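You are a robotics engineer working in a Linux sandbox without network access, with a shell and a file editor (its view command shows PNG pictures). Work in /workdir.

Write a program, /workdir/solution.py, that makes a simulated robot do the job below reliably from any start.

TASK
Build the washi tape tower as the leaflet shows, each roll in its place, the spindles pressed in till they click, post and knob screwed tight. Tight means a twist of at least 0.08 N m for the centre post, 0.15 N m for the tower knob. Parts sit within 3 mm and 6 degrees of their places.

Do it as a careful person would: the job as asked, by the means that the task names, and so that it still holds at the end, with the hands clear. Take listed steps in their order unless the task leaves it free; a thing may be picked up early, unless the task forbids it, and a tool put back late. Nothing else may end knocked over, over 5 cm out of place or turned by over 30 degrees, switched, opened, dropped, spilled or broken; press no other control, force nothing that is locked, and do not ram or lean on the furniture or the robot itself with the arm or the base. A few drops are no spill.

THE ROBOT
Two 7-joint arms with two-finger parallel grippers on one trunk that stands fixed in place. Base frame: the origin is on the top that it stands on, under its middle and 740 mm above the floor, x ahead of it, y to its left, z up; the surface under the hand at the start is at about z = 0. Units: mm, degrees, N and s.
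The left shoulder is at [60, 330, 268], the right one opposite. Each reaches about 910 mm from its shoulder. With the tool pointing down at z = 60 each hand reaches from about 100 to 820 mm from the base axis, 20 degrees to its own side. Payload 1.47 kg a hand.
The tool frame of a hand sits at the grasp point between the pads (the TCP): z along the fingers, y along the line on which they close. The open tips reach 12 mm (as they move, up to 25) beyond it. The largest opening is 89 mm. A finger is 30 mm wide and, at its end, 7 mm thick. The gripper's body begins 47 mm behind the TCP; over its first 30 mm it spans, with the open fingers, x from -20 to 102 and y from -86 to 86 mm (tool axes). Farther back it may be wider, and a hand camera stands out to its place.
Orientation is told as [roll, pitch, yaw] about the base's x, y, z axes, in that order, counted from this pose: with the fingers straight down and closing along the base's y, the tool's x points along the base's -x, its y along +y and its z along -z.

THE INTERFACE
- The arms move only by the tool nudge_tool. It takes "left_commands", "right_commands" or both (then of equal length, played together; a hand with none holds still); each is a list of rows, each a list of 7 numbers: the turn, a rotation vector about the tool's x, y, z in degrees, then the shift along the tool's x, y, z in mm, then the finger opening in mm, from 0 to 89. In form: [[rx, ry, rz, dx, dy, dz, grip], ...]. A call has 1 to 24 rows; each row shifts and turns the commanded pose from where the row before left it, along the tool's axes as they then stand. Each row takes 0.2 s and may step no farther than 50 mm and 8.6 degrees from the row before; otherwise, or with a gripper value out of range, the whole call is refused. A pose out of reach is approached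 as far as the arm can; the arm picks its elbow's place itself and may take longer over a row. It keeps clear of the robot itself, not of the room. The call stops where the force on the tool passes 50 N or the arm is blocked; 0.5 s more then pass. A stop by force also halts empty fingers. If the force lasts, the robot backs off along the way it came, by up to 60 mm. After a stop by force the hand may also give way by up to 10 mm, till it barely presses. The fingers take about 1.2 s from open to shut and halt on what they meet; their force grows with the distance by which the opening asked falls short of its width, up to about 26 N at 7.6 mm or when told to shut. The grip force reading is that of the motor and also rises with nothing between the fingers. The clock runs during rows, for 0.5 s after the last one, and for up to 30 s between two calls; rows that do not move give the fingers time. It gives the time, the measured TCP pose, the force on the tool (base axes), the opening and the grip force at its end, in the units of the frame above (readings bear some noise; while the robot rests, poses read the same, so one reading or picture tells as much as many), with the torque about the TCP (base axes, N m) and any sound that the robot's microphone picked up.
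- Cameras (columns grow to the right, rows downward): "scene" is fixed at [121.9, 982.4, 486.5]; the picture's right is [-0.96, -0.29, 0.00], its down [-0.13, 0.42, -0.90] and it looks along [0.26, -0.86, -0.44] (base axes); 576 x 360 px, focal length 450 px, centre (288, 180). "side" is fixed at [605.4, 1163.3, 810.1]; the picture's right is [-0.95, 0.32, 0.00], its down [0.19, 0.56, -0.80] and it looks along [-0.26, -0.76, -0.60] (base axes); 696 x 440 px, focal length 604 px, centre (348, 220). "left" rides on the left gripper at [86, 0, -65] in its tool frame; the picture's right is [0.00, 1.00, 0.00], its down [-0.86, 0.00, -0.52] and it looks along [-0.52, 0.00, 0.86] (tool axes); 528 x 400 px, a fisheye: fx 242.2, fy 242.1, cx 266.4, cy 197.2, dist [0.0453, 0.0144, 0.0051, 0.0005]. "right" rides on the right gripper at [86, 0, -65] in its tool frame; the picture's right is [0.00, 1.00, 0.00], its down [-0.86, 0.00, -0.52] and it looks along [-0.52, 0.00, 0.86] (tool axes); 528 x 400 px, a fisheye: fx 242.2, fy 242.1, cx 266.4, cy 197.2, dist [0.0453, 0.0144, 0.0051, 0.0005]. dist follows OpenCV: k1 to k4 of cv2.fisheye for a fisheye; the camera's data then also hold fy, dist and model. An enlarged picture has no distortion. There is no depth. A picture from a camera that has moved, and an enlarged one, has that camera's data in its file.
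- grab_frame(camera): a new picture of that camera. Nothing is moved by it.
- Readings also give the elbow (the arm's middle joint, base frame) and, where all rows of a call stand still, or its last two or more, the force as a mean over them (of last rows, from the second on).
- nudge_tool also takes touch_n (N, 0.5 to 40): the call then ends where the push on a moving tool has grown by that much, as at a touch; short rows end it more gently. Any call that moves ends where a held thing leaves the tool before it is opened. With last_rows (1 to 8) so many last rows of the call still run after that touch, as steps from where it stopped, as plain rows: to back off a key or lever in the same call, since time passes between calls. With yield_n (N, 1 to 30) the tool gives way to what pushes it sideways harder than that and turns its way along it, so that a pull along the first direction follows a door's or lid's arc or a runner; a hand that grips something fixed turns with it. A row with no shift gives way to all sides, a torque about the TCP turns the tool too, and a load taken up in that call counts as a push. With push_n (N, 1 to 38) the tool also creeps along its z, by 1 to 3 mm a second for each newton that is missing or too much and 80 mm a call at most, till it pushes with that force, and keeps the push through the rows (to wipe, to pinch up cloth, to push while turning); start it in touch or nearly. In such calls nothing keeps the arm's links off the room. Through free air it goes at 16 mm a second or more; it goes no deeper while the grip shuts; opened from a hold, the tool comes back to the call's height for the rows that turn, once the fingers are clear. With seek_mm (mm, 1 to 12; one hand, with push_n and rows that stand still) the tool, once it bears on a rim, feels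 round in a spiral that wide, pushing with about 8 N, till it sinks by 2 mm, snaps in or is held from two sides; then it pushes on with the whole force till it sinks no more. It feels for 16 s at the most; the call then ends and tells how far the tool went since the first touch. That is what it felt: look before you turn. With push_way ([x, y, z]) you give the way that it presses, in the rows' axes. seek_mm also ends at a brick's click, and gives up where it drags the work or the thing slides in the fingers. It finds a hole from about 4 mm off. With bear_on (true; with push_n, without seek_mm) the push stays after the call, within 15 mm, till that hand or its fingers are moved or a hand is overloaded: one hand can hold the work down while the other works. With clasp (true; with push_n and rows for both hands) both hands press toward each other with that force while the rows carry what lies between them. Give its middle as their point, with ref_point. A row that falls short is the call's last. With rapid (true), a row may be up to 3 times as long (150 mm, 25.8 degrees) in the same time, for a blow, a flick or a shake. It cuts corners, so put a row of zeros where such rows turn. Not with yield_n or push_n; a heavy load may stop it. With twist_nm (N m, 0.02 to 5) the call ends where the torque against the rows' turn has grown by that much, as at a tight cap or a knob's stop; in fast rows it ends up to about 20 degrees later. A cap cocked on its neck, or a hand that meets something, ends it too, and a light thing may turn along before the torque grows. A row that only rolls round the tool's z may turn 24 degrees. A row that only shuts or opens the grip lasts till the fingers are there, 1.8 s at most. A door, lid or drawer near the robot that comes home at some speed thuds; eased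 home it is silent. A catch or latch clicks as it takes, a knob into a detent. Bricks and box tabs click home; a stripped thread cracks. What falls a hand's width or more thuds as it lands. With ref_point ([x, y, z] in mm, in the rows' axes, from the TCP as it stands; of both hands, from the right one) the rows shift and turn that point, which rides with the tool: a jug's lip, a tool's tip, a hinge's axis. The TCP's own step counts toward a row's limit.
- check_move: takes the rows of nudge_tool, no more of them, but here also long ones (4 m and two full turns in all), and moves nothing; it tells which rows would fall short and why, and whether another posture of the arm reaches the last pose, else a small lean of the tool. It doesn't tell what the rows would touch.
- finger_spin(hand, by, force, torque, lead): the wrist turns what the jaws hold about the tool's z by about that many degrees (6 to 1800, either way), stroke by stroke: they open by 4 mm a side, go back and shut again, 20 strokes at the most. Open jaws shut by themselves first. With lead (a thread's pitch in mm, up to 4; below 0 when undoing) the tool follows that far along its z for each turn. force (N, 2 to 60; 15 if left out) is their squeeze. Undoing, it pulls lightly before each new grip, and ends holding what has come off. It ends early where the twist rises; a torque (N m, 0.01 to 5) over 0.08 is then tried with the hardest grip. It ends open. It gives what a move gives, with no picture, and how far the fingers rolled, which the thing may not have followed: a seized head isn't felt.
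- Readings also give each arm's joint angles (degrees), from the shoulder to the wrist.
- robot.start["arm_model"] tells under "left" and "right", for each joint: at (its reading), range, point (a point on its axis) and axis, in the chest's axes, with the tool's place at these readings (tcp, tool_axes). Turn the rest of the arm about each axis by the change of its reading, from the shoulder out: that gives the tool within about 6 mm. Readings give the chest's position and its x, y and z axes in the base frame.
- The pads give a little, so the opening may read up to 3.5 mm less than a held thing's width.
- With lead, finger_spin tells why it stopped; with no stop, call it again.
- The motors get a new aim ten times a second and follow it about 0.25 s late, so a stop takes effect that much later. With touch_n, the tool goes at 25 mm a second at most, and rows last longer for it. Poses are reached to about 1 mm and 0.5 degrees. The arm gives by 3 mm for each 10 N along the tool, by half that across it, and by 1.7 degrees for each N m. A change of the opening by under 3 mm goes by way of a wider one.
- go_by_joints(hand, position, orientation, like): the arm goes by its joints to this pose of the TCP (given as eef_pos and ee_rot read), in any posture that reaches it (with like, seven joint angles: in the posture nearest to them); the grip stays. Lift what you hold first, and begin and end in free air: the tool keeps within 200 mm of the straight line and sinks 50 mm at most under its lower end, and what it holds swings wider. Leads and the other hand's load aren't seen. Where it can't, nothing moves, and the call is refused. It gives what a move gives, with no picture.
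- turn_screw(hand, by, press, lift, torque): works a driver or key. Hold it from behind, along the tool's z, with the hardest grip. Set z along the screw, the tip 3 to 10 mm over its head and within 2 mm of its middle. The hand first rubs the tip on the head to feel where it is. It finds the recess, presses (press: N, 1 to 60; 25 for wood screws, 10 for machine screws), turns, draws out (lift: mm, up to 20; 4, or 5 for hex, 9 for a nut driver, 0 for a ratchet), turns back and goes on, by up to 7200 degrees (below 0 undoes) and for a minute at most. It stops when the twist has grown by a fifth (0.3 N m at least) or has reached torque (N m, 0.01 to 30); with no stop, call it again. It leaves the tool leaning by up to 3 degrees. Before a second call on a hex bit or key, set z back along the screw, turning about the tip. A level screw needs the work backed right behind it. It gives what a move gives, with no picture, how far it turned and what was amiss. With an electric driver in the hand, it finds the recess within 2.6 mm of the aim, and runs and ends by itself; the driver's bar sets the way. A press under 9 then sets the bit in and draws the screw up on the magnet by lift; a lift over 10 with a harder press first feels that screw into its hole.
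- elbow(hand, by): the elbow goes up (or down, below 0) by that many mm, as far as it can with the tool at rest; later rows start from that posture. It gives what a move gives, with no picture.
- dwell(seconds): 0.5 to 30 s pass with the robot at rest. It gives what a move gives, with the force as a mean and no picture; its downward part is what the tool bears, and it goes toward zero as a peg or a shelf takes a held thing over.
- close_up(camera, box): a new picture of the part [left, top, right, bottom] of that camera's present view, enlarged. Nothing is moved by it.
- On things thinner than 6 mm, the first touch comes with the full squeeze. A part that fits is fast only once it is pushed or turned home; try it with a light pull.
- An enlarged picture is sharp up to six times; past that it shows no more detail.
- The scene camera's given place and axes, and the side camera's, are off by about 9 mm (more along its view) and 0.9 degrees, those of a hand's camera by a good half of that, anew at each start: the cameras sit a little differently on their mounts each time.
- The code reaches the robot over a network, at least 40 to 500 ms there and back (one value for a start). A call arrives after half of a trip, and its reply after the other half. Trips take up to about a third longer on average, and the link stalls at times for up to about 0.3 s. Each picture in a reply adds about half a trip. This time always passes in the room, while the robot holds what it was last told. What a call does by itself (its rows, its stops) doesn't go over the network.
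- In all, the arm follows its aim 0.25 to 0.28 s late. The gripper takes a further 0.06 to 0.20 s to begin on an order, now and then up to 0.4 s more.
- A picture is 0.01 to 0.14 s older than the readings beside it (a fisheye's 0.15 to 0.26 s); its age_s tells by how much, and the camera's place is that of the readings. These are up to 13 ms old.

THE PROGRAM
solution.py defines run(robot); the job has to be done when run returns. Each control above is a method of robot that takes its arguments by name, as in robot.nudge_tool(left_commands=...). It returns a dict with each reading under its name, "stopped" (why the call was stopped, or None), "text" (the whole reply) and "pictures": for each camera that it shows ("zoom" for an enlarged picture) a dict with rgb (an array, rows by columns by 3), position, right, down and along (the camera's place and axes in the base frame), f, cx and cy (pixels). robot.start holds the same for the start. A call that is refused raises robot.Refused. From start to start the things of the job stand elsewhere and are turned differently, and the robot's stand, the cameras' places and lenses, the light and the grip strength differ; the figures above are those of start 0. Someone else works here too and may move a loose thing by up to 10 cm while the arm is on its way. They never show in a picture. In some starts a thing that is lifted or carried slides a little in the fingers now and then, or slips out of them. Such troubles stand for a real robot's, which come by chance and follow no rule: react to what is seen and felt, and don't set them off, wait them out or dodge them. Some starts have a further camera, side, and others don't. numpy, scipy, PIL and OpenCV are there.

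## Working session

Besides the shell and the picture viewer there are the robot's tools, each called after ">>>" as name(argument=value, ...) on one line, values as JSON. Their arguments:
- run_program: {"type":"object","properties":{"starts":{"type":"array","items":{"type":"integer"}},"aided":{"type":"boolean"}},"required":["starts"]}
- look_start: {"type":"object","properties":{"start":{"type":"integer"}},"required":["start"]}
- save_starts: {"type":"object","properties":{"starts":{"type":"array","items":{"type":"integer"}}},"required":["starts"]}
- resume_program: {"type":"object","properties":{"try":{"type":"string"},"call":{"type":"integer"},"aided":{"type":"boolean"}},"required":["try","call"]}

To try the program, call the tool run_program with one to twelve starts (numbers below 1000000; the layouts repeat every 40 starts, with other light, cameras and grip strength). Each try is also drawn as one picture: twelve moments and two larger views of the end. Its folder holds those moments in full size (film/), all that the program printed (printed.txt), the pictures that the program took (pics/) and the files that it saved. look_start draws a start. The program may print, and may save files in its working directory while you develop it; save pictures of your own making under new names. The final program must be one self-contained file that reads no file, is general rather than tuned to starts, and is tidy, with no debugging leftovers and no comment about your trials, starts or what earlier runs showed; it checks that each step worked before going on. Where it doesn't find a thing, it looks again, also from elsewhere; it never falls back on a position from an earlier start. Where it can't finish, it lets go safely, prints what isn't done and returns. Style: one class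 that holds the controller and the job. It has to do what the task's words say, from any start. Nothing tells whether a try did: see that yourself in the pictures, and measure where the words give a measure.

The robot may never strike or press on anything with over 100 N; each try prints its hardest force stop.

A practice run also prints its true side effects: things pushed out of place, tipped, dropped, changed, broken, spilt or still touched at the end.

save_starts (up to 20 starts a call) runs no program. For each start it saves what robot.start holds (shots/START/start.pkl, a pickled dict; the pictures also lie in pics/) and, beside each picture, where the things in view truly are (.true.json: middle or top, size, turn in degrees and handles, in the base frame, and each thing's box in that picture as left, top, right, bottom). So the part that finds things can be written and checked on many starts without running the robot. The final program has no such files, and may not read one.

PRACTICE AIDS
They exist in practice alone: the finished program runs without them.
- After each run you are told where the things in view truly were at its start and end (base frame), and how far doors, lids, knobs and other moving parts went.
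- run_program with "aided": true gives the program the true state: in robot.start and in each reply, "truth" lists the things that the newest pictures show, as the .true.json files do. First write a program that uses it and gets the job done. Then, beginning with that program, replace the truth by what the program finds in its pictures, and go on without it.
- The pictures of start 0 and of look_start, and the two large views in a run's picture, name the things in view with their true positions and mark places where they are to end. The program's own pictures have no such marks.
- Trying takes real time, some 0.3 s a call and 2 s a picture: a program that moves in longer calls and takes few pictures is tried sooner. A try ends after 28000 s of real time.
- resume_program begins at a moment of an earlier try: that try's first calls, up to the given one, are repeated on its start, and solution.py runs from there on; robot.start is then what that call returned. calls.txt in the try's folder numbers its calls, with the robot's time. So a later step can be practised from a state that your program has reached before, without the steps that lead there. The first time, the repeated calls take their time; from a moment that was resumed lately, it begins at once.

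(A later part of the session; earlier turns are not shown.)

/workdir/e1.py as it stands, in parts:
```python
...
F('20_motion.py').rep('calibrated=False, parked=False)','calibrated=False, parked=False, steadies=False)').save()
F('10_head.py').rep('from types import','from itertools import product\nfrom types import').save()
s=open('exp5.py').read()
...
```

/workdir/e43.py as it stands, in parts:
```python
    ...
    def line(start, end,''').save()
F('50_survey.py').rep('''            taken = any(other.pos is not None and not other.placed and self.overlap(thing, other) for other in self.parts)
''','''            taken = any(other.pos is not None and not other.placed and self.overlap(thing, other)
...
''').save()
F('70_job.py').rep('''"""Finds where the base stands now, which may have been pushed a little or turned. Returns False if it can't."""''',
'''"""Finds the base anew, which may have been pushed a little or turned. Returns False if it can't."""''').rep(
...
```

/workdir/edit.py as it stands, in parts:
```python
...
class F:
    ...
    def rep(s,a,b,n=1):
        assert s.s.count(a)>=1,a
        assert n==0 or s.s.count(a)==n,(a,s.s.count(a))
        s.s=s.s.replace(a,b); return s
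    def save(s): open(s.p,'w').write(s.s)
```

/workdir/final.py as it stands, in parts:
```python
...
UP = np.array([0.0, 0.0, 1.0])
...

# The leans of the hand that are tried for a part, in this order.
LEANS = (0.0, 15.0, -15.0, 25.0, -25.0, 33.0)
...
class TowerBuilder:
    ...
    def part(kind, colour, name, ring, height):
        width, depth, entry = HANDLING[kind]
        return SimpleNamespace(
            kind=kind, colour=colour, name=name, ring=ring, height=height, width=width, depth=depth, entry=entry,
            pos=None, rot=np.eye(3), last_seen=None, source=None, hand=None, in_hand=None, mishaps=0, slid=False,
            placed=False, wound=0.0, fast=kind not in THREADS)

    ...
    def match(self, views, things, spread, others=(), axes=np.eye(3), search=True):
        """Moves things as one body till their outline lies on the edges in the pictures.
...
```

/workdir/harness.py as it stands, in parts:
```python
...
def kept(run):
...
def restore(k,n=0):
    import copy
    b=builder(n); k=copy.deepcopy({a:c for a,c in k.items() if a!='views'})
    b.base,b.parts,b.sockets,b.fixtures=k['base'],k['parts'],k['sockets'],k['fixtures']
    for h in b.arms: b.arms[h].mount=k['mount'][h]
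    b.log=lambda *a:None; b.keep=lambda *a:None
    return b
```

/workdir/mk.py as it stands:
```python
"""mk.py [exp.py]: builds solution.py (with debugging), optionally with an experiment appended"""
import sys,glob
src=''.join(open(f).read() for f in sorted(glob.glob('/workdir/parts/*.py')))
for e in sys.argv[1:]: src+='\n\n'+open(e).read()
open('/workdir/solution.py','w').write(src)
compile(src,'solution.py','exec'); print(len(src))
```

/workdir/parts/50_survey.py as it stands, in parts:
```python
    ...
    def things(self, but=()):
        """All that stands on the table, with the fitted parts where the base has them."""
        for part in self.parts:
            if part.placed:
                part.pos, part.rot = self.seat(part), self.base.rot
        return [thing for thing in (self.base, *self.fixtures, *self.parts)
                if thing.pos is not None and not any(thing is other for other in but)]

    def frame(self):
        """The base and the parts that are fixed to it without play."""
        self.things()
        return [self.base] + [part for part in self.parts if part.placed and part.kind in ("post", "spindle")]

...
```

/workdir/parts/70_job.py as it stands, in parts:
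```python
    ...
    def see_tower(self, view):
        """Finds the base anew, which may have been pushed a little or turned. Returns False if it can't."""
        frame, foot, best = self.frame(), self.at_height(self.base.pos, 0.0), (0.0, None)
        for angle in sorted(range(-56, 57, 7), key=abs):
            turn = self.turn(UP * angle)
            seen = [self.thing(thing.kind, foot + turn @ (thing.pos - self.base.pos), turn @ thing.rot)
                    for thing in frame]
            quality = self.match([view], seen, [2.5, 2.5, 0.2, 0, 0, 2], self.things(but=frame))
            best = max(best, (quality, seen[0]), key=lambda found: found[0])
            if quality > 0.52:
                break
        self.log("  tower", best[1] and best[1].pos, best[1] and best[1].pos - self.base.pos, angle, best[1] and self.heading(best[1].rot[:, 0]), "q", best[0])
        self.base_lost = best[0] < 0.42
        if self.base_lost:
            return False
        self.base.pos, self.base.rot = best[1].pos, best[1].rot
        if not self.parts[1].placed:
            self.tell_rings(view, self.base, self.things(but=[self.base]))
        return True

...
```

```bash
cd /workdir; tail -75 runs/033_start12/log.txt | grep -v "press \|joints" | cut -c1-150; for s in 46 54 4 12; do echo == $s; grep -E "HEARD|SLID|TROUBLE" runs/033_start$s/log.txt | cut -c1-100; grep -c contact runs/033_start$s/log.txt; grep -E "stroke.*True" runs/033_start$s/log.txt | cut -d' ' -f1-8 | tr '\n' ';'; echo; done
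```

```text
1092       [1.50 -0.64 5.57] [0.19 0.07 0.17]
1094       [0.10 0.26 3.57] [0.11 0.27 0.17]
1095       [0.36 0.15 2.67] [0.39 0.01 0.83]
1097       [-0.04 -0.25 0.67] [1.93 -0.04 0.60]
1098       [0.01 -0.33 0.47] [1.90 0.15 1.66]
1100       [-0.41 -0.38 0.47] [2.17 0.39 2.37]
1106 seated [0.90 -0.04 6.11] 0
1116   tower [410.06 280.99 0.13] [-0.21 -0.33 0.27] 0 30.416 q 0.683
1116 inspect knob [0.02 0.06 5.43] q 0.482
1124 gripped 27.500 27.900 [-0.45 -0.00 40.47]
1136 stroke 0 280.201 False twist None 0 [409.80 280.90 129.90] 129.822 [-2.41 3.00 4.92] 0.010 0
1159 stroke 1 280.001 False twist None 0 [409.40 281.10 128.40] 129.044 [-2.66 0.52 5.46] 0.040 0
1182 stroke 2 279.935 False twist None 0 [409.30 281.90 128.70] 128.266 [0.24 -2.94 2.81] 0.020 0
1203 stroke 3 280.035 False twist None 0 [409.90 280.50 127.70] 127.488 [1.50 -2.81 2.28] 0.020 0
1226 stroke 4 280.188 False twist None 0 [410.10 279.10 127.10] 126.710 [2.48 -1.92 3.42] 0.020 0
1249 stroke 5 280.094 False twist None 0 [409.80 277.60 125.10] 125.932 [0.66 -1.98 2.10] 0.040 0
1274 stroke 6 280.250 False twist None 0 [408.20 275.60 123.70] 125.154 [0.40 -2.42 3.53] 0.040 0
1300 stroke 7 255.405 True twist 0.200 0 [407.40 275.10 124.20] 124.444 [0.61 -0.31 0.42] -0.080 0
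1325 stroke 8 20.977 False twist 0.185 0 [407.60 275.20 124.30] 124.444 [-0.23 1.57 5.00] 0.170 0
1337 stroke 9 -0.146 True twist 0.185 1 [407.60 275.20 124.20] 124.444 [-0.42 0.30 1.13] -0.050 0
1347 stroke 10 0.362 True twist 0.185 2 [407.90 274.30 125.00] 124.444 [-0.27 0.10 0.68] -0.070 0
1351   tower [408.20 275.44 0.10] [0.30 1.14 0.10] 56 -15.097 q 0.286
1360   tower [408.42 274.79 0.05] [0.52 0.49 0.05] 56 26.816 q 0.323
1365   tower [408.21 274.80 0.01] [0.31 0.50 0.01] 56 31.164 q 0.317
1370   tower [408.33 274.85 0.04] [0.43 0.55 0.04] 56 23.562 q 0.291
1370 TROUBLE knob the base is not where it was seen [408.40 274.80 189.70] 37.200 0
1381 base [408.60 274.97 0.21] 0.163 0.630
1381   tower [408.57 275.09 0.15] [-0.03 0.12 0.15] 0 -15.300 q 0.681
1381 inspect knob [-0.08 -0.15 0.21] q 0.619
== 46
383 HEARD nudge_tool snap
457 HEARD nudge_tool snap
541 HEARD nudge_tool snap
598 HEARD nudge_tool pop
622 HEARD nudge_tool snap
877 HEARD nudge_tool pop
900 HEARD nudge_tool snap
5
290 stroke 5 21.945 True twist 0.140 0;321 stroke 7 0.799 True twist 0.125 1;334 stroke 8 0.815 True twist 0.125 2;1443 stroke 7 206.610 True twist 0.200 0;1462 stroke 8 18.652 True twist 0.200 1;1474 stroke 9 0.741 True twist 0.200 2;
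== 54
452 HEARD nudge_tool snap
524 HEARD nudge_tool snap
580 HEARD nudge_tool snap
1
309 stroke 5 26.926 True twist 0.140 0;344 stroke 7 0.514 True twist 0.125 1;357 stroke 8 0.696 True twist 0.125 2;1497 stroke 7 195.349 True twist 0.200 0;1531 stroke 9 6.969 True twist 0.185 1;1546 stroke 10 0.843 True twist 0.185 2;
== 4
402 HEARD nudge_tool snap
459 HEARD nudge_tool snap
540 HEARD nudge_tool snap
652 HEARD nudge_tool pop
684 HEARD nudge_tool snap
3
320 stroke 5 20.748 True twist 0.140 0;338 stroke 6 11.182 True twist 0.140 1;352 stroke 7 0.895 True twist 0.140 2;1478 stroke 7 198.785 True twist 0.200 0;1497 stroke 8 17.406 True twist 0.200 1;1511 stroke 9 0.613 True twist 0.200 2;
== 12
365 HEARD nudge_tool snap
420 HEARD nudge_tool snap
471 HEARD nudge_tool snap
984 HEARD nudge_tool pop
1000 HEARD nudge_tool snap
1370 TROUBLE knob the base is not where it was seen [408.40 274.80 189.70] 37.200 0
2
287 stroke 5 26.219 True twist 0.140 0;304 stroke 6 16.981 True twist 0.140 1;316 stroke 7 4.849 True twist 0.140 2;1300 stroke 7 255.405 True twist 0.200 0;1337 stroke 9 -0.146 True twist 0.185 1;1347 stroke 10 0.362 True twist 0.185 2;
```

View /workdir/runs/033_start12/film.png

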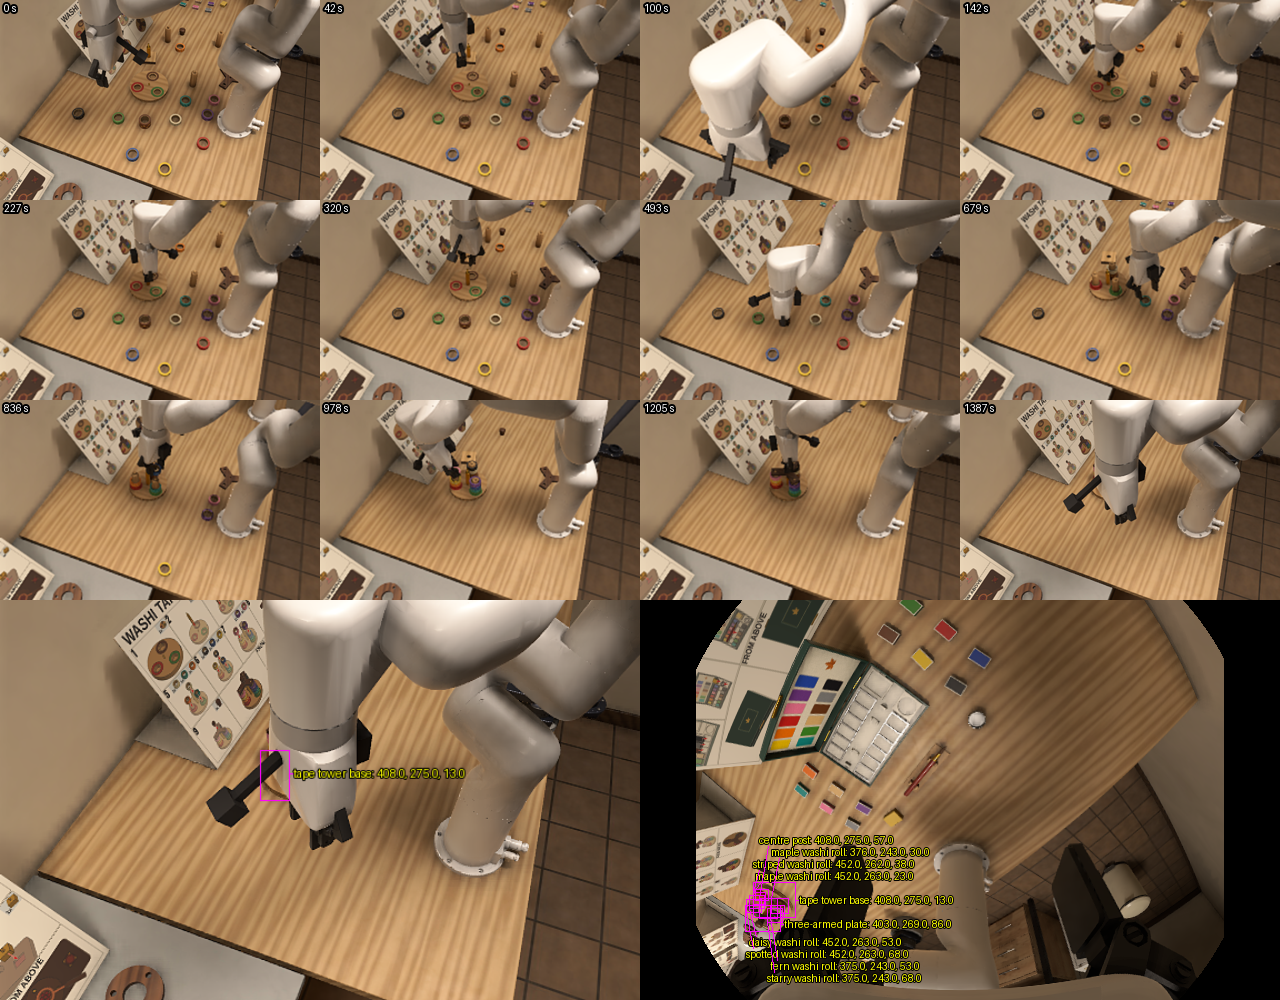

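```bash
cd /workdir && cat > e44.py <<'EOF'
from edit import F
F('70_job.py').rep('''        for angle in sorted(range(-56, 57, 7), key=abs):
            turn = self.turn(UP * angle)
            seen = [self.thing(thing.kind, foot + turn @ (thing.pos - self.base.pos), turn @ thing.rot)
                    for thing in frame]
            quality = self.match([view], seen, [2.5, 2.5, 0.2, 0, 0, 2], self.things(but=frame))
''','''        tower = frame + [part for part in self.parts if part.placed and part.kind not in FRAME]
        for angle in sorted(range(-56, 57, 7), key=abs):
            turn = self.turn(UP * angle)
            seen = [self.thing(thing.kind, foot + turn @ (thing.pos - self.base.pos), turn @ thing.rot)
                    for thing in tower]
            others = seen[len(frame):] + self.things(but=tower)
            quality = self.match([view], seen[:len(frame)], [2.5, 2.5, 0.2, 0, 0, 2], others)
''').save()
F('50_survey.py').rep('''part.placed and part.kind in ("post", "spindle")]''','''part.placed and part.kind in FRAME]''').save()
F('10_head.py').rep('''# The leans of the hand''','''# The kinds of parts that sit on the base without play.
FRAME = ("post", "spindle")
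# The leans of the hand''').save()
EOF
PYTHONPATH=. python3 e44.py; cat > t24.py <<'EOF'
from harness import *
from built import *
K=kept('033_start12')
for k in [K[-1]]+[k for k in K if k['tag']=='present'][-4::2]:
  for a in (0,45,-25):
    b=restore(k); b.log=lambda *a: print('   ',*[np.round(x,2) if not isinstance(x,(str,bool)) else x for x in a])
    b.base.rot=b.turn(UP*a)@b.base.rot
    b.see_tower(k['views'][0])
EOF
python3 t24.py; python3 mkfinal.py final.py; python3 mk.py
```

```text
      tower [4.0857e+02 2.7509e+02 1.5000e-01] [ 0.   -0.    0.01] 0 -15.32 q 0.68
      tower [4.0857e+02 2.7508e+02 1.4000e-01] [-0.   -0.01 -0.  ] -42 -15.31 q 0.61
      tower [4.0857e+02 2.7509e+02 1.5000e-01] [0. 0. 0.] 21 -15.3 q 0.59
      tower [4.1090e+02 2.8147e+02 1.3000e-01] [0.47 0.48 0.05] 0 30.55 q 0.57
      tower [4.1092e+02 2.8147e+02 1.4000e-01] [0.49 0.47 0.06] -42 30.55 q 0.56
      tower [4.1090e+02 2.8147e+02 1.4000e-01] [0.47 0.48 0.06] 21 30.56 q 0.56
      tower [4.1068e+02 2.8125e+02 9.0000e-02] [ 0.36 -0.12  0.03] 0 30.7 q 0.56
      tower [4.1067e+02 2.8124e+02 8.0000e-02] [ 0.35 -0.13  0.01] -42 30.7 q 0.55
      tower [4.1068e+02 2.8125e+02 1.1000e-01] [ 0.37 -0.11  0.04] 21 30.67 q 0.55
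1755 lines; longest 119
97386
```

```bash
cd /workdir && ls && ls runs | tail -20 && wc -l parts/* && cat lg.sh
```

```text
built.py
cal0.py
cal_start0.pkl
e1.py
e2.py
e20.py
e21.py
e3.py
e40.py
e41.py
e42.py
e43.py
e44.py
edit.py
exp1.py
exp10.py
exp11.py
exp12.py
exp2.py
exp3.py
exp4.py
exp5.py
exp6.py
exp7.py
exp8.py
exp9.py
exp_survey.py
final.py
harness.py
kin.py
lg.sh
lib0.py
meas.py
meas2.py
meas3.py
meas4.py
mk.py
mkfinal.py
parts
parts_v1
parts_v2
parts_v3
parts_v4
parts_v5
parts_v6
parts_v7
pics
runs
shots
show.py
solution.py
solution_028.py
start0
stats.py
t1.py
t10.py
t11.py
t12.py
t13.py
t14.py
t15.py
t16.py
t17.py
t18.py
t19.py
t2.py
t20.py
t21.py
t22.py
t23.py
t24.py
t3.py
t4.py
t5.py
t6.py
t7.py
t8.py
t9.py
v
028_start22
028_start23
028_start25
028_start26
028_start27
029_start0
029_start10
029_start12
029_start17
030_start0
030_start12
031_start12
032_start12
032_start14
032_start4
032_start6
033_start12
033_start4
033_start46
033_start54
   86 parts/10_head.py
  292 parts/20_motion.py
  238 parts/30_vision.py
  166 parts/40_scan.py
  273 parts/50_survey.py
  163 parts/60_plan.py
  562 parts/70_job.py
   24 parts/90_debug.py
 1804 total
grep -E "DROP|DONE|FAILED|TROUBLE|truth|fallen\?|plan|pick|put down|change" $1/log.txt | sed -E 's/spindle in the [a-z]+ ring/spindle/' | cut -c1-140 | awk '!/fallen\?/ || c[$1]++<2' | grep -v "let go"
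```

```bash
cd /workdir && python3 mkfinal.py final.py && sed -n 1,620p final.py
```

```text
1755 lines; longest 119
"""Builds the washi tape tower of the leaflet.

The hand cameras are calibrated on the coloured rings of the base. Every part is then found
by matching its outline to the pictures, measured again in the fingers, and set in by touch.
Lengths are in mm and angles in degrees, in the robot's base frame unless told otherwise.
"""
from itertools import product
from types import SimpleNamespace

import cv2
import numpy as np
from scipy.ndimage import median_filter, minimum_filter1d
from scipy.spatial.transform import Rotation

UP = np.array([0.0, 0.0, 1.0])
TOOL_DOWN = np.diag([-1.0, 1.0, -1.0])
CAMERA_AT = np.array([86.0, 0.0, -65.0])
CAMERA_AXES = np.array([[0.0, 1.0, 0.0], [-0.856, 0.0, -0.517], [-0.517, 0.0, 0.856]]).T
LYING = np.array([[0.0, 0.0, 1.0], [0.0, 1.0, 0.0], [-1.0, 0.0, 0.0]])
WRIST = 247.0
OPEN = 89.0
IN_HOLDER = 4.0

# The map of the table: its cell size and the x and y of its cells.
CELL = 2.0
MAP_X, MAP_Y = np.arange(-40.0, 760.0, CELL), np.arange(-640.0, 1000.0, CELL)

# The leaflet's rolls in its order: colour, ring and the height of the roll's foot.
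ROLLS = [
    ("brown", "brown", 15), ("green", "green", 15), ("red", "red", 15),
    ("cream", "brown", 45), ("teal", "green", 30), ("orange", "red", 30),
    ("black", "brown", 60), ("blue", "green", 45), ("yellow", "red", 45),
    ("purple", "green", 60), ("pink", "red", 60),
]

# Colours against the table, as logarithms: brightness, red to green, yellow to blue.
COLOURS = {
    "red": (-0.36, 0.42, 0.11), "orange": (-0.18, 0.20, 0.33), "yellow": (-0.04, -0.03, 0.32),
    "pink": (0.07, 0.13, -0.21), "green": (-0.30, -0.32, -0.02), "teal": (-0.22, -0.47, -0.40),
    "blue": (-0.27, -0.22, -0.60), "purple": (-0.20, 0.06, -0.49), "brown": (-0.41, 0.09, 0.03),
    "cream": (0.19, -0.11, -0.18), "black": (-0.60, -0.04, -0.14), "spindle": (-0.50, 0.10, 0.21),
    "post": (-0.46, 0.20, 0.55), "knob": (-0.62, 0.09, 0.03), "plate": (-0.42, 0.02, -0.13),
}

# For each kind of part: its width in the fingers, the height of the finger tips over its
# foot, and the height in the tower at which its foot meets the hole or pin that takes it.
HANDLING = {
    "post": (15.7, 33.0, 25.0), "spindle": (26.0, 45.0, 15.0), "roll": (42.0, 4.0, 89.0),
    "wide roll": (42.0, 12.0, 89.0), "plate": (30.0, 2.0, 99.0), "knob": (27.5, 11.0, 99.0),
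    "base": (6.0, 17.0, 0.0),
}

# The kinds of parts that sit on the base without play.
FRAME = ("post", "spindle")
# The leans of the hand that are tried for a part, in this order.
LEANS = (0.0, 15.0, -15.0, 25.0, -25.0, 33.0)
STEEP_LEANS = (-45.0, -55.0)
# The offsets, as length and heading, at which a part is tried on its hole one after the other.
PROBES = [(0.0, 0)] * 2 + [(1.1, heading) for heading in (0, 180, 60, 240, 120, 300)] + [
    (2.0, heading) for heading in range(0, 1800, 150)]
# For the screwed parts: the twist in N m that they are turned to, the least that is taken for
# tight if the fingers slip before that, and the degrees of thread that run freely.
THREADS = {"post": (0.14, 0.10, 1400.0), "knob": (0.20, 0.18, 2100.0)}
# How a fallen part may lie: its tilt, the height of what it lies on, and whether it leans on something.
FALLS = [(0, 0, False), (90, 0, False), (180, 0, False), (0, 15, False), (90, 15, False), (180, 15, False),
         (8, 0, True), (28, 0, True), (78, 0, True), (102, 0, True)]

# The turned parts as (radius, height), from the foot up.
PROFILES = {
    "base": [(74, 0), (74, 15), (3, 15), (3, 25)],
    "post": [(7.85, 0), (7.85, 66), (3, 66), (3, 82.5), (2, 84)],
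    "spindle": [(13, 0.5), (13, 72), (11.4, 75), (5, 75), (5, 81), (3.8, 83)],
    "roll": [(21, 0), (21, 15), (16.5, 15), (15, 15)],
    "wide roll": [(21, 0), (21, 30), (16.5, 30), (15, 30)],
    "knob": [(10.7, 0), (10.7, 9.5), (13.65, 13.6), (13.65, 25.5), (9.6, 29.1)],
}
# Circles on which a part shows its colour.
SKINS = {
    "post": [(7.85, 25), (7.85, 40), (7.85, 55)],
    "spindle": [(13, 25), (13, 45), (13, 65)],
    "roll": [(18.8, 0), (18.8, 15)],
    "wide roll": [(18.8, 0), (18.8, 30)],
    "knob": [(5, 29.1), (12, 27), (13.7, 19)],
}
RING_CIRCLES = [(24.9, 15.45), (16.5, 15.45), (13.3, 15.0)]
SOCKETS = 46.0 * np.array([[1.0, 0.0, 0.0], [-0.5, 0.866, 0.0], [-0.5, -0.866, 0.0]])


class TowerBuilder:
    """The controller of the two arms and the job that they do."""

    def __init__(self, robot):
        self.robot = robot
        self.state = robot.start
        self.arms = {}
        for hand, side in (("left", 1), ("right", -1)):
            model = robot.start["arm_model"][hand]
            self.arms[hand] = SimpleNamespace(
                model=model, side=side, shoulder=np.array([*model["point"][0][:2], 0.0]),
                aim=self.pose(hand), grip=OPEN, lens=self.view(hand, robot.start["pictures"][hand]),
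                mount=np.zeros(6), calibrated=False, parked=False)
        self.chest = np.array(robot.start["chest position"], float)
        self.hand, self.clicks, self.popped = "left", 0, False
        self.leaflet, self.boards, self.bare, self.first_look = 495.0, None, None, None
        self.base, self.base_lost, self.sockets = self.part("base", None, "base", None, 0.0), False, {}
        self.parts = [self.part("post", "post", "centre post", None, 15.0)]
        self.parts += [self.part("spindle", "spindle", f"spindle in the {ring} ring", ring, 6.0)
                       for ring in ("brown", "green", "red")]
        self.parts += [self.part("wide roll" if colour == "brown" else "roll", colour, f"{colour} roll", ring, height)
                       for colour, ring, height in ROLLS]
        self.parts += [self.part("plate", "plate", "plate", None, 81.0), self.part("knob", "knob", "knob", None, 90.0)]
        self.shapes = self.make_shapes()
        self.fixtures = [self.thing("column", arm.shoulder) for arm in self.arms.values()]
        self.fixtures.append(self.thing("column", np.zeros(3)))

    # ------------------------------------------------------------------ geometry

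    @staticmethod
    def turn(vector):
        """The rotation matrix of a rotation vector."""
        return cv2.Rodrigues(np.radians(np.asarray(vector, float)))[0]

    @staticmethod
    def turn_vector(matrix):
        return Rotation.from_matrix(matrix).as_rotvec(degrees=True)

    @staticmethod
    def ray(angle):
        """Level unit vectors for headings."""
        angle = np.radians(angle)
        return np.stack([np.cos(angle), np.sin(angle), np.zeros_like(angle)], -1)

    @staticmethod
    def heading(vector):
        return np.degrees(np.arctan2(vector[1], vector[0]))

    @staticmethod
    def wrap(angle):
        return (angle + 180.0) % 360.0 - 180.0

    @staticmethod
    def flat(vector):
        """The level length of vectors."""
        vector = np.asarray(vector)
        return np.sqrt(vector[..., 0] ** 2 + vector[..., 1] ** 2)

    @staticmethod
    def at_height(point, z):
        return np.array([point[0], point[1], z], float)

    def tool(self, heading, lean=0.0):
        """Tool axes with the camera's side towards heading; the wrist leans over to that side."""
        return self.turn(UP * (heading + 180.0)) @ TOOL_DOWN @ self.turn([0.0, -lean, 0.0])

    # ------------------------------------------------------------------ arm model

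    def forward(self, hand, joints):
        """The tool's pose and the joints' axes and points at these joint angles."""
        model = self.arms[hand].model
        rot, shift, axes, points = np.eye(3), self.chest, [], []
        for axis, point, angle in zip(model["axis"], model["point"], joints - model["at"]):
            axes.append(rot @ axis)
            points.append(rot @ point + shift)
            step = self.turn(np.array(axis) * angle)
            shift, rot = shift + rot @ (point - step @ point), rot @ step
        return (rot @ model["tcp"] + shift, rot @ np.array(model["tool_axes"]).T,
                np.array(axes), np.array(points))

    def posture(self, hand, pos, rot):
        """Joint angles with the elbow upright for a tool pose, or None if it is out of reach."""
        arm = self.arms[hand]
        low, high = np.array(arm.model["range"]).T + np.array([[4.0], [-4.0]])
        azimuth, roll, _ = self.wrist_angles(hand, pos, rot)
        joints = np.array([-arm.side * azimuth, 0.0, 0.0, 130.0, 0.0, 50.0, arm.side * roll])
        for _ in range(25):
            now, now_rot, axes, points = self.forward(hand, joints)
            error = np.r_[pos - now, 3.5 * self.turn_vector(rot @ now_rot.T)]
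            if np.linalg.norm(error) < 1.0:
                return joints
            jacobian = np.vstack([np.cross(axes, now - points).T, 200.0 * axes.T])
            jacobian[:, 2] = 0.0
            step = jacobian.T @ np.linalg.solve(jacobian @ jacobian.T + 50.0 * np.eye(6), error)
            joints = np.clip(joints + np.clip(np.degrees(step), -25.0, 25.0), low, high)
        return None

    def wrist_angles(self, hand, pos, rot):
        """The arm's azimuth, and the tool's roll and swing from the vertical relative to it."""
        azimuth = self.heading(pos - WRIST * rot[:, 2] - self.arms[hand].shoulder)
        swing = np.cross(-UP, rot[:, 2])
        angle = np.degrees(np.arctan2(np.linalg.norm(swing), -rot[2, 2]))
        swing *= angle / max(np.linalg.norm(swing), 1e-9)
        roll = self.wrap(self.heading(self.turn(-swing) @ rot[:, 0]) - azimuth)
        return azimuth, roll, swing

    # ------------------------------------------------------------------ motion

    @staticmethod
    def other(hand):
        return "right" if hand == "left" else "left"

    def pose(self, hand):
        rot = Rotation.from_euler("xyz", self.state[hand + "_ee_rot"], degrees=True).as_matrix()
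        return np.array(self.state[hand + "_eef_pos"], float), rot @ TOOL_DOWN

    def force(self, hand):
        return np.array(self.state.get(hand + "_mean force", self.state[hand + "_force"]), float)

    def gap(self, hand):
        return self.state[hand + "_finger_gap"]

    def call(self, control, **options):
        """Uses a control of the robot, notes its readings and counts the spindles that click in or pop out."""
        reply = getattr(self.robot, control)(**options)
        if "left_eef_pos" in reply:
            self.state = reply
        sounds = str(reply.get("heard", ""))
        self.clicks += sounds.count("snap") + sounds.count("click") - sounds.count("pop")
        if "snap" in sounds or "pop" in sounds:
            self.popped = sounds.rfind("pop") > sounds.rfind("snap")
        return reply

    def follow(self, hand, poses, step=40.0, spin=20.0, rest=1, **guard):
        """Leads the tool through poses in straight rows. Returns why it stopped early, or None."""
        arm = self.arms[hand]
        rows, ends = [], []
        pos, rot = arm.aim
        for next_pos, next_rot in poses:
            turn = self.turn_vector(rot.T @ next_rot)
            rolls = np.linalg.norm(turn[:2]) < 1e-3 and np.linalg.norm(next_pos - pos) < 1e-3
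            count = max(np.linalg.norm(next_pos - pos) / step,
                        np.linalg.norm(turn) / (spin if rolls else min(spin, 8.4)), 1e-6)
            count = int(np.ceil(count - 1e-9))
            shift = (next_pos - pos) / count
            for _ in range(count):
                rows.append([*(turn / count), *(rot.T @ shift), arm.grip])
                pos, rot = pos + shift, rot @ self.turn(turn / count)
                ends.append((pos, rot))
        rows += [[0.0] * 6 + [arm.grip]] * rest
        ends += [(pos, rot)] * rest
        for first in range(0, len(rows), 24):
            batch = [[float(value) for value in row] for row in rows[first:first + 24]]
            stopped = self.call("nudge_tool", **{hand + "_commands": batch}, **guard)["stopped"]
            if stopped:
                now, now_rot = self.pose(hand)
                arm.aim = (now, arm.aim[1] if np.allclose(arm.aim[1], rot) else now_rot)
                return stopped
            arm.aim = ends[first + len(batch) - 1]
        return None

    def shift(self, hand, by, **options):
        pos, rot = self.arms[hand].aim
        return self.follow(hand, [(pos + by, rot)], **options)

    def arrive(self, hand, poses, **options):
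        """Follows poses through free air and makes sure that the tool ends at the last one."""
        pos, rot = poses[-1]
        for _ in range(4):
            stopped = self.follow(hand, poses, **options)
            if stopped:
                raise RuntimeError(f"the {hand} arm was stopped: {stopped}")
            now, now_rot = self.pose(hand)
            miss, skew = np.linalg.norm(now - pos), np.linalg.norm(self.turn_vector(now_rot.T @ rot))
            if miss < 2.0 and skew < 0.7:
                return
            self.arms[hand].aim, poses = (now, now_rot), [(pos, rot)]
            if miss > 25.0 or skew > 15.0:
                break
        raise RuntimeError(f"the {hand} arm does not reach {pos.round()}")

    def open_up(self, hand):
        """Makes sure that the fingers hold nothing, with little room taken."""
        if self.arms[hand].grip == 0.0:
            self.set_grip(hand, min(self.gap(hand) + 10.0, OPEN))

    def set_grip(self, hand, opening):
        self.arms[hand].grip = float(opening)
        self.follow(hand, [], rest=2)

    def jump(self, hand, pos, rot):
        """Goes by the joints into the posture with the elbow upright."""
        like = self.posture(hand, pos, rot)
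        angles = Rotation.from_matrix(rot @ TOOL_DOWN).as_euler("xyz", degrees=True)
        options = {} if like is None else {"like": like.tolist()}
        try:
            stopped = self.call("go_by_joints", hand=hand, position=pos.tolist(), orientation=angles.tolist(),
                                **options)["stopped"]
        except self.robot.Refused:
            return False
        self.arms[hand].aim = self.pose(hand) if stopped else (pos, rot)
        return not stopped

    def keep_back(self, pos, rot):
        """The nearest pose at which the hand and its load stay in front of the leaning leaflets."""
        corners = np.array([[112, 15, -65], [112, -15, -65], [-55, 0, -82], [0, 92, -44], [0, -92, -44],
                            [60, 0, 40], [-60, 0, 40], [0, 45, 70], [0, -45, 70], [0, 0, -WRIST]])
        beyond = ((pos + corners @ rot.T) @ [1.0, 0.0, -0.55]).max() - self.leaflet + 15.0
        return pos - [max(beyond, pos[0] - self.leaflet - 30.0, 0.0), 0.0, 0.0], rot

    def route(self, hand, start, goal):
        """Poses from start to goal that sweep round the shoulder within the wrist's range."""
        shoulder = self.arms[hand].shoulder
        ends = []
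        for pos, rot in (start, goal):
            _, roll, swing = self.wrist_angles(hand, pos, rot)
            ends.append(np.r_[self.heading(pos - shoulder), self.flat(pos - shoulder), pos[2], roll, swing])
        change = ends[1] - ends[0]
        turns = abs(change[0]) + abs(change[3]) + np.linalg.norm(change[4:])
< truncated lines 309-358 >
...      elbow_aside = abs(self.state[hand + "_joint angles"][2]) > 20.0 and not self.arms[hand].parked
        if "another posture" in text and elbow_aside:
            self.park(hand)
            return self.reachable(hand, pos, rot)
        return "every row is in reach" in text

    def park(self, hand):
        """Takes an arm up and to its own side, with the elbow upright."""
        arm = self.arms[hand]
        if arm.parked:
            return
        pos, rot = arm.aim
        near = arm.shoulder + 330.0 * self.ray(self.heading(pos - arm.shoulder)) + 330.0 * UP
        self.follow(hand, [(self.at_height(pos, max(pos[2], 260.0)), rot), (near, rot)])
        place = arm.shoulder + 320.0 * self.ray(50.0 * arm.side) + 330.0 * UP, self.tool(50.0 * arm.side)
        if not self.jump(hand, *place):
            self.arrive(hand, self.way_to(hand, *place, 330.0))
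        arm.parked = True

    # ------------------------------------------------------------------ shapes

    def circle(self, radius, height, centre=np.zeros(3)):
        """Rows of point, tangent and the normal of a face that must be in view."""
        angles = np.linspace(0.0, 360.0, int(np.clip(3.0 * radius, 12, 90)), endpoint=False)
        out = self.ray(angles)
        return np.hstack([centre + radius * out + height * UP, self.ray(angles + 90.0), 0.0 * out])

    @staticmethod
    def line(start, end, face=np.zeros(3)):
        length = np.linalg.norm(end - start)
        count = int(max(length / 2.5, 1))
        points = start + np.outer((np.arange(count) + 0.5) / count, end - start)
        return np.hstack([points, np.tile([*(end - start) / length, *face], (count, 1))])

    def make_shapes(self):
        """For each kind of thing its sharp edges, its turned sides and cylinders that fill it."""
        shapes = {}
        for kind, profile in PROFILES.items():
            spans = [(*low, *high) for low, high in zip(profile, profile[1:]) if high[1] > low[1]]
            shapes[kind] = SimpleNamespace(
                edges=[self.circle(*corner) for corner in profile],
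                sides=[(r0, z0, z1) for r0, z0, r1, z1 in spans if r0 == r1],
                solids=[(0.0, 0.0, min(r0, r1), z0, z1) for r0, z0, r1, z1 in spans])
        for kind, circles in SKINS.items():
            shapes[kind].skin = np.vstack([self.circle(*circle)[:, :3] for circle in circles])
        shapes["base"].edges += [self.circle(*ring, socket) for socket in SOCKETS for ring in RING_CIRCLES]
        plate = shapes["plate"] = SimpleNamespace(edges=[self.circle(3.7, 9.0)], sides=[], solids=[])
        plate.skin = np.vstack([self.line(0.2 * socket, 0.8 * socket)[:, :3] for socket in SOCKETS]) + 9.0 * UP
        for socket in SOCKETS:
            out = socket / 46.0
            side = np.cross(UP, out)
            corners = [along * out + across * side
                       for along, across in ((8.66, -15), (60, -15), (60, 15), (8.66, 15))]
            for start, end in zip(corners, corners[1:]):
                plate.edges += [self.line(start + 9.0 * UP, end + 9.0 * UP),
                                self.line(start, end, np.cross(end - start, UP))]
            plate.edges.append(self.circle(5.7, 9.0, socket))
            plate.solids += [(*(along * out[:2]), 15.0, 0.0, 9.0) for along in (10.0, 28.0, 45.0)]
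        for shape in shapes.values():
            shape.edges = np.vstack(shape.edges)
        shapes["holder"] = SimpleNamespace(solids=[(0.0, 0.0, 40.0, 0.0, 16.0)])
        shapes["column"] = SimpleNamespace(solids=[(0.0, 0.0, 64.0, 0.0, 15.0), (0.0, 0.0, 50.0, 0.0, 330.0)])
        return shapes

    @staticmethod
    def thing(kind, pos, rot=np.eye(3)):
        return SimpleNamespace(kind=kind, pos=np.array(pos, float), rot=rot)

    @staticmethod
    def part(kind, colour, name, ring, height):
        width, depth, entry = HANDLING[kind]
        return SimpleNamespace(
            kind=kind, colour=colour, name=name, ring=ring, height=height, width=width, depth=depth, entry=entry,
            pos=None, rot=np.eye(3), last_seen=None, source=None, hand=None, in_hand=None, mishaps=0, slid=False,
            placed=False, wound=0.0, fast=kind not in THREADS)

    @staticmethod
    def tips(gap):
        """How far the finger tips reach beyond the TCP."""
        return np.interp(gap, [16, 26, 42, 58, 74, 89], [25.0, 24.8, 23.6, 21.2, 17.5, 12.0])

    def hand_boxes(self, gap):
        """The hand as boxes in the tool frame: rows of lower and upper corners."""
        tip, half = self.tips(gap), gap / 2.0
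        finger = [(-15.5, half, tip - 42, 15.5, half + 7, tip), (-9, half, tip - 50, 9, half + 13, tip - 9),
                  (-14, half, -48, 14, half + 30, tip - 45), (-14, 0, -80, 14, half + 47, -44)]
        mirrored = [(x0, -y1, z0, x1, -y0, z1) for x0, y0, z0, x1, y1, z1 in finger]
        body = [(-24, -50, -100, 24, 50, -47), (-37, -50, -200, 37, 50, -100), (-55, -25, -119, -32, 25, -82),
                (30, -15, -99, 112, 15, -65)]
        return np.array(finger + mirrored + body, float)

    # ------------------------------------------------------------------ pictures

    def view(self, hand, picture):
        """A picture with the camera and the hand as they stood when it was taken."""
        return SimpleNamespace(
            hand=hand, rgb=picture["rgb"],
            origin=np.array(picture["position"], float),
            axes=np.array([picture["right"], picture["down"], picture["along"]], float).T,
            focal=np.array([picture["f"], picture.get("fy", picture["f"])]),
            centre=np.array([picture["cx"], picture["cy"]]), dist=picture.get("dist"),
            tool=self.pose(hand), gap=self.gap(hand))

    def grab(self, hand):
        return self.view(hand, self.call("grab_frame", camera=hand)["pictures"][hand])

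    def zoom(self, hand, things, margin=8.0):
        """An enlarged picture of things."""
        lens, (pos, rot) = self.arms[hand].lens, self.pose(hand)
        lens.origin, lens.axes = pos + rot @ CAMERA_AT, rot @ CAMERA_AXES
        points, across = self.contours(lens.origin, things)
        pixels = self.project(lens, np.vstack([points + margin * across, points - margin * across]))
        size = np.array(lens.rgb.shape[1::-1]) - 1
        low, high = np.clip(pixels.min(0), 0, size), np.clip(pixels.max(0), 0, size)
        side = np.clip((high - low).max(), 80, 300)
        low = np.clip((low + high - side) / 2, 0, size - side)
        reply = self.call("close_up", camera=hand, box=[int(value) for value in (*low, *(low + side))])
        return self.view(hand, reply["pictures"]["zoom"])

    def camera(self, view):
        """The place and axes of a view's camera, corrected for the error of its mount."""
        mount = self.arms[view.hand].mount
        return view.origin + view.axes @ mount[:3], view.axes @ self.turn(mount[3:])

    def project(self, view, points):
        origin, axes = self.camera(view)
        local = (points - origin) @ axes
        if view.dist is None:
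            scale = 1.0 / np.maximum(local[..., 2], 1e-3)
        else:
            radius = self.flat(local) + 1e-9
            angle = np.arctan2(radius, local[..., 2])
            scale = angle * np.polyval([*view.dist[::-1], 1.0], angle ** 2) / radius
        return (view.centre + view.focal * local[..., :2] * scale[..., None]).astype(np.float32)

    def sample(self, view, points):
        """The picture's colours at an array of points with two leading axes."""
        if not hasattr(view, "smooth"):
            view.smooth = cv2.GaussianBlur(view.rgb.astype(np.float32), (0, 0), 0.6 if view.dist is not None else 1.0)
        return cv2.remap(view.smooth, self.project(view, points), None, cv2.INTER_LINEAR,
                         borderMode=cv2.BORDER_REPLICATE)

    def visible(self, view, points, things=()):
        """Which points are in the picture and hidden neither by the fingers nor by things."""
        eye = self.camera(view)[0]
        pixels = self.project(view, points)
        seen = ((pixels > 4) & (pixels < np.array(view.rgb.shape[1::-1]) - 5)).all(-1)
        if view.dist is not None:
            seen &= self.flat(pixels - view.centre) < 1.1 * view.focal[0]
        pos, rot = view.tool
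        start, way = (eye - pos) @ rot, (points - eye) @ rot + 1e-9
        for box in self.hand_boxes(view.gap)[:9]:
            low, high = (box[:3] - 0.7 - start) / way, (box[3:] + 0.7 - start) / way
            enter, leave = np.minimum(low, high).max(-1), np.maximum(low, high).min(-1)
            seen &= (enter > leave) | (enter > 0.99) | (leave < 0.0)
        return seen & self.in_sight(eye, points, things)

    def in_sight(self, eye, points, things):
        seen = np.ones(points.shape[:-1], bool)
        for thing in things:
            start, way = (eye - thing.pos) @ thing.rot, (points - eye) @ thing.rot + 1e-9
            for x, y, radius, bottom, top in self.shapes[thing.kind].solids:
                low, high = (bottom + 0.2 - start[2]) / way[..., 2], (top - 0.2 - start[2]) / way[..., 2]
                enter, leave = np.maximum(np.minimum(low, high), 0.0), np.minimum(np.maximum(low, high), 1.0)
                off = start[:2] - (x, y)
                nearest = np.clip(-way[..., :2] @ off / self.flat(way) ** 2, enter, leave)
                seen &= (enter > leave) | (self.flat(off + nearest[..., None] * way[..., :2]) > radius - 0.25)
        return seen

    def contours(self, eye, things):
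        """Points on the edges of things as seen from eye, and across each edge a unit step."""
        points, tangents = [], []
        for thing in things:
            shape, start = self.shapes[thing.kind], (eye - thing.pos) @ thing.rot
            rows = [shape.edges[np.einsum("ij,ij->i", shape.edges[:, 6:], start - shape.edges[:, :3]) >= 0.0]]
            for radius, bottom, top in shape.sides:
                if self.flat(start) > radius + 1.0:
                    spread = np.degrees(np.arccos(radius / self.flat(start)))
                    for out in radius * self.ray(self.heading(start) + np.array([-spread, spread])):
                        rows.append(self.line(out + bottom * UP, out + top * UP))
            rows = np.vstack(rows)
            points.append(thing.pos + rows[:, :3] @ thing.rot.T)
            tangents.append(rows[:, 3:6] @ thing.rot.T)
        points, tangents = np.vstack(points), np.vstack(tangents)
        across = np.cross(points - eye, tangents)
        return points, across / np.linalg.norm(across, axis=1, keepdims=True)

    def outline(self, view, things, others):
        points, across = self.contours(self.camera(view)[0], things)
        seen = self.visible(view, points, [*things, *others])
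        return points[seen], across[seen]

    def edge_profiles(self, view, points, across, offsets):
        """How strong an edge is, from 0 to 1, at these offsets across each point."""
        pixel = np.median(np.linalg.norm(points - view.origin, axis=1)) / view.focal[0]
        colours = self.sample(view, points[:, None] + across[:, None] * offsets[:, None])
        half = max(int(round(1.0 * pixel / (offsets[1] - offsets[0]))), 1)
        padded = np.pad(colours, ((0, 0), (half, half), (0, 0)), mode="edge")
        change = np.linalg.norm(padded[:, 2 * half:] - padded[:, :-2 * half], axis=2)
        change /= colours.mean(2) + 25.0
        return change / (change + 0.12), pixel

    def match(self, views, things, spread, others=(), axes=np.eye(3), search=True):
        """Moves things as one body till their outline lies on the edges in the pictures.

        spread tells how far each of three shifts and three turns about axes may be off, and
        with six more numbers the same for the camera's mount. Returns how good the match is.
        """
        spread = np.r_[spread, np.zeros(12 - len(spread))]
        free = spread > 0
        random = np.random.default_rng(0)
        total, quality = np.zeros(free.sum()), 0.0
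        for stage in range(3):
            pivot, slopes, profiles, pixels = things[0].pos, [], [], []
            reach = 2.5 * spread[:3].max() + 2.0 if search and stage == 0 else 3.0
            offsets = np.arange(-reach, reach + 0.01, 0.1)
            for view in views:
                points, across = self.outline(view, things, others)
                if len(points) < 8:
                    continue
                eye, eye_axes = self.camera(view)
                slopes.append(np.hstack([
                    across @ axes, np.radians(np.cross(points - pivot, across)) @ axes,
                    -across @ view.axes, -np.radians(np.cross(points - eye, across)) @ eye_axes])[:, free])
                profile, pixel = self.edge_profiles(view, points, across, offsets)
                profiles.append(profile)
                pixels.append(np.full(len(points), max(pixel, 0.2)))
            if not slopes:
                return 0.0
            slopes, profiles, pixels = np.vstack(slopes), np.vstack(profiles), np.concatenate(pixels)
            step = np.zeros(free.sum())
            if search and stage == 0:
                some = random.permutation(len(slopes))[:400]
                for scale in (1.0, 0.4, 0.15):
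                    trials = step + scale * spread[free] * random.uniform(-2.0, 2.0, (1500, len(step)))
                    index = np.clip(np.rint((trials @ slopes[some].T + reach) / 0.1), 0, len(offsets) - 1)
                    step = trials[profiles[some, index.astype(int)].mean(1).argmax()]
            peaks = np.zeros_like(profiles)
            inner = profiles[:, 1:-1]
            peaks[:, 1:-1] = inner * ((inner >= profiles[:, :-2]) & (inner > profiles[:, 2:]))
            for width in (2.5, 1.8, 1.3, 1.3):
                miss = (offsets - (slopes @ step)[:, None]) / (width * pixels[:, None])
                scores = peaks * np.exp(-0.5 * miss ** 2)
                weights = (scores.max(1) / pixels) ** 2
                prior = 1.0 / spread[free] ** 2
                step = np.linalg.solve((slopes.T * weights) @ slopes + np.diag(prior),
                                       slopes.T @ (weights * offsets[scores.argmax(1)]) - prior * total)
            total += step
            quality = scores.max(1).mean()
            change = np.zeros(12)
            change[free] = step
            self.arms[views[0].hand].mount += change[6:]
            turn = self.turn(axes @ change[3:6])
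            for thing in things:
                thing.pos, thing.rot = pivot + turn @ (thing.pos - pivot) + axes @ change[:3], turn @ thing.rot
        return quality

    # ------------------------------------------------------------------ searching the table

    def plan_view(self, view):
        """The picture laid onto the table: its edges by their doubled angle, its warmth, and a weight."""
        if not hasattr(view, "plan"):
            eye, span = self.camera(view)[0], np.arange(-240, 241) * CELL
            around = np.dstack([*np.meshgrid(span, span), np.full((481, 481), -eye[2])])
```

```bash
cd /workdir && python3 mk.py && rm -rf parts_v8 && cp -r parts parts_v8 && tail -30 solution.py
```

```text
97386
                self.persist(self.fit, undone[0])
                undone.pop(0)
            print("The tower is built.")
        except LookupError as reason:
            print(f"Stopped: {reason}. Not done: {', '.join(part.name for part in undone)}.")
        self.leave()

    def log(self, *items):
        def show(item):
            if isinstance(item, (np.ndarray, list)) and len(item) and not isinstance(item[0], str):
                return "[" + " ".join(f"{v:.2f}" for v in item) + "]"
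            return f"{item:.3f}" if isinstance(item, (float, np.floating)) else str(item)
        with open("log.txt", "a") as file:
            print(f"{self.state['time']:.0f}", *map(show, items), file=file)

    def keep(self, tag, views, things=()):
        import copy
        import pickle
        bare = [SimpleNamespace(**{k: v for k, v in vars(view).items() if k not in ("smooth", "plan")}) for view in views]
        for view in bare:
            view.rgb = cv2.imencode(".jpg", np.ascontiguousarray(view.rgb), [cv2.IMWRITE_JPEG_QUALITY, 97, cv2.IMWRITE_JPEG_SAMPLING_FACTOR, cv2.IMWRITE_JPEG_SAMPLING_FACTOR_444])[1]
        with open("kept.pkl", "ab") as file:
            pickle.dump(dict(tag=tag, time=self.state["time"], views=bare, things=copy.deepcopy(list(things)), base=self.base,
                             parts=self.parts, sockets=self.sockets, fixtures=self.fixtures,
                             mount={h: a.mount for h, a in self.arms.items()}), file)



def run(robot):
    TowerBuilder(robot).build()
```

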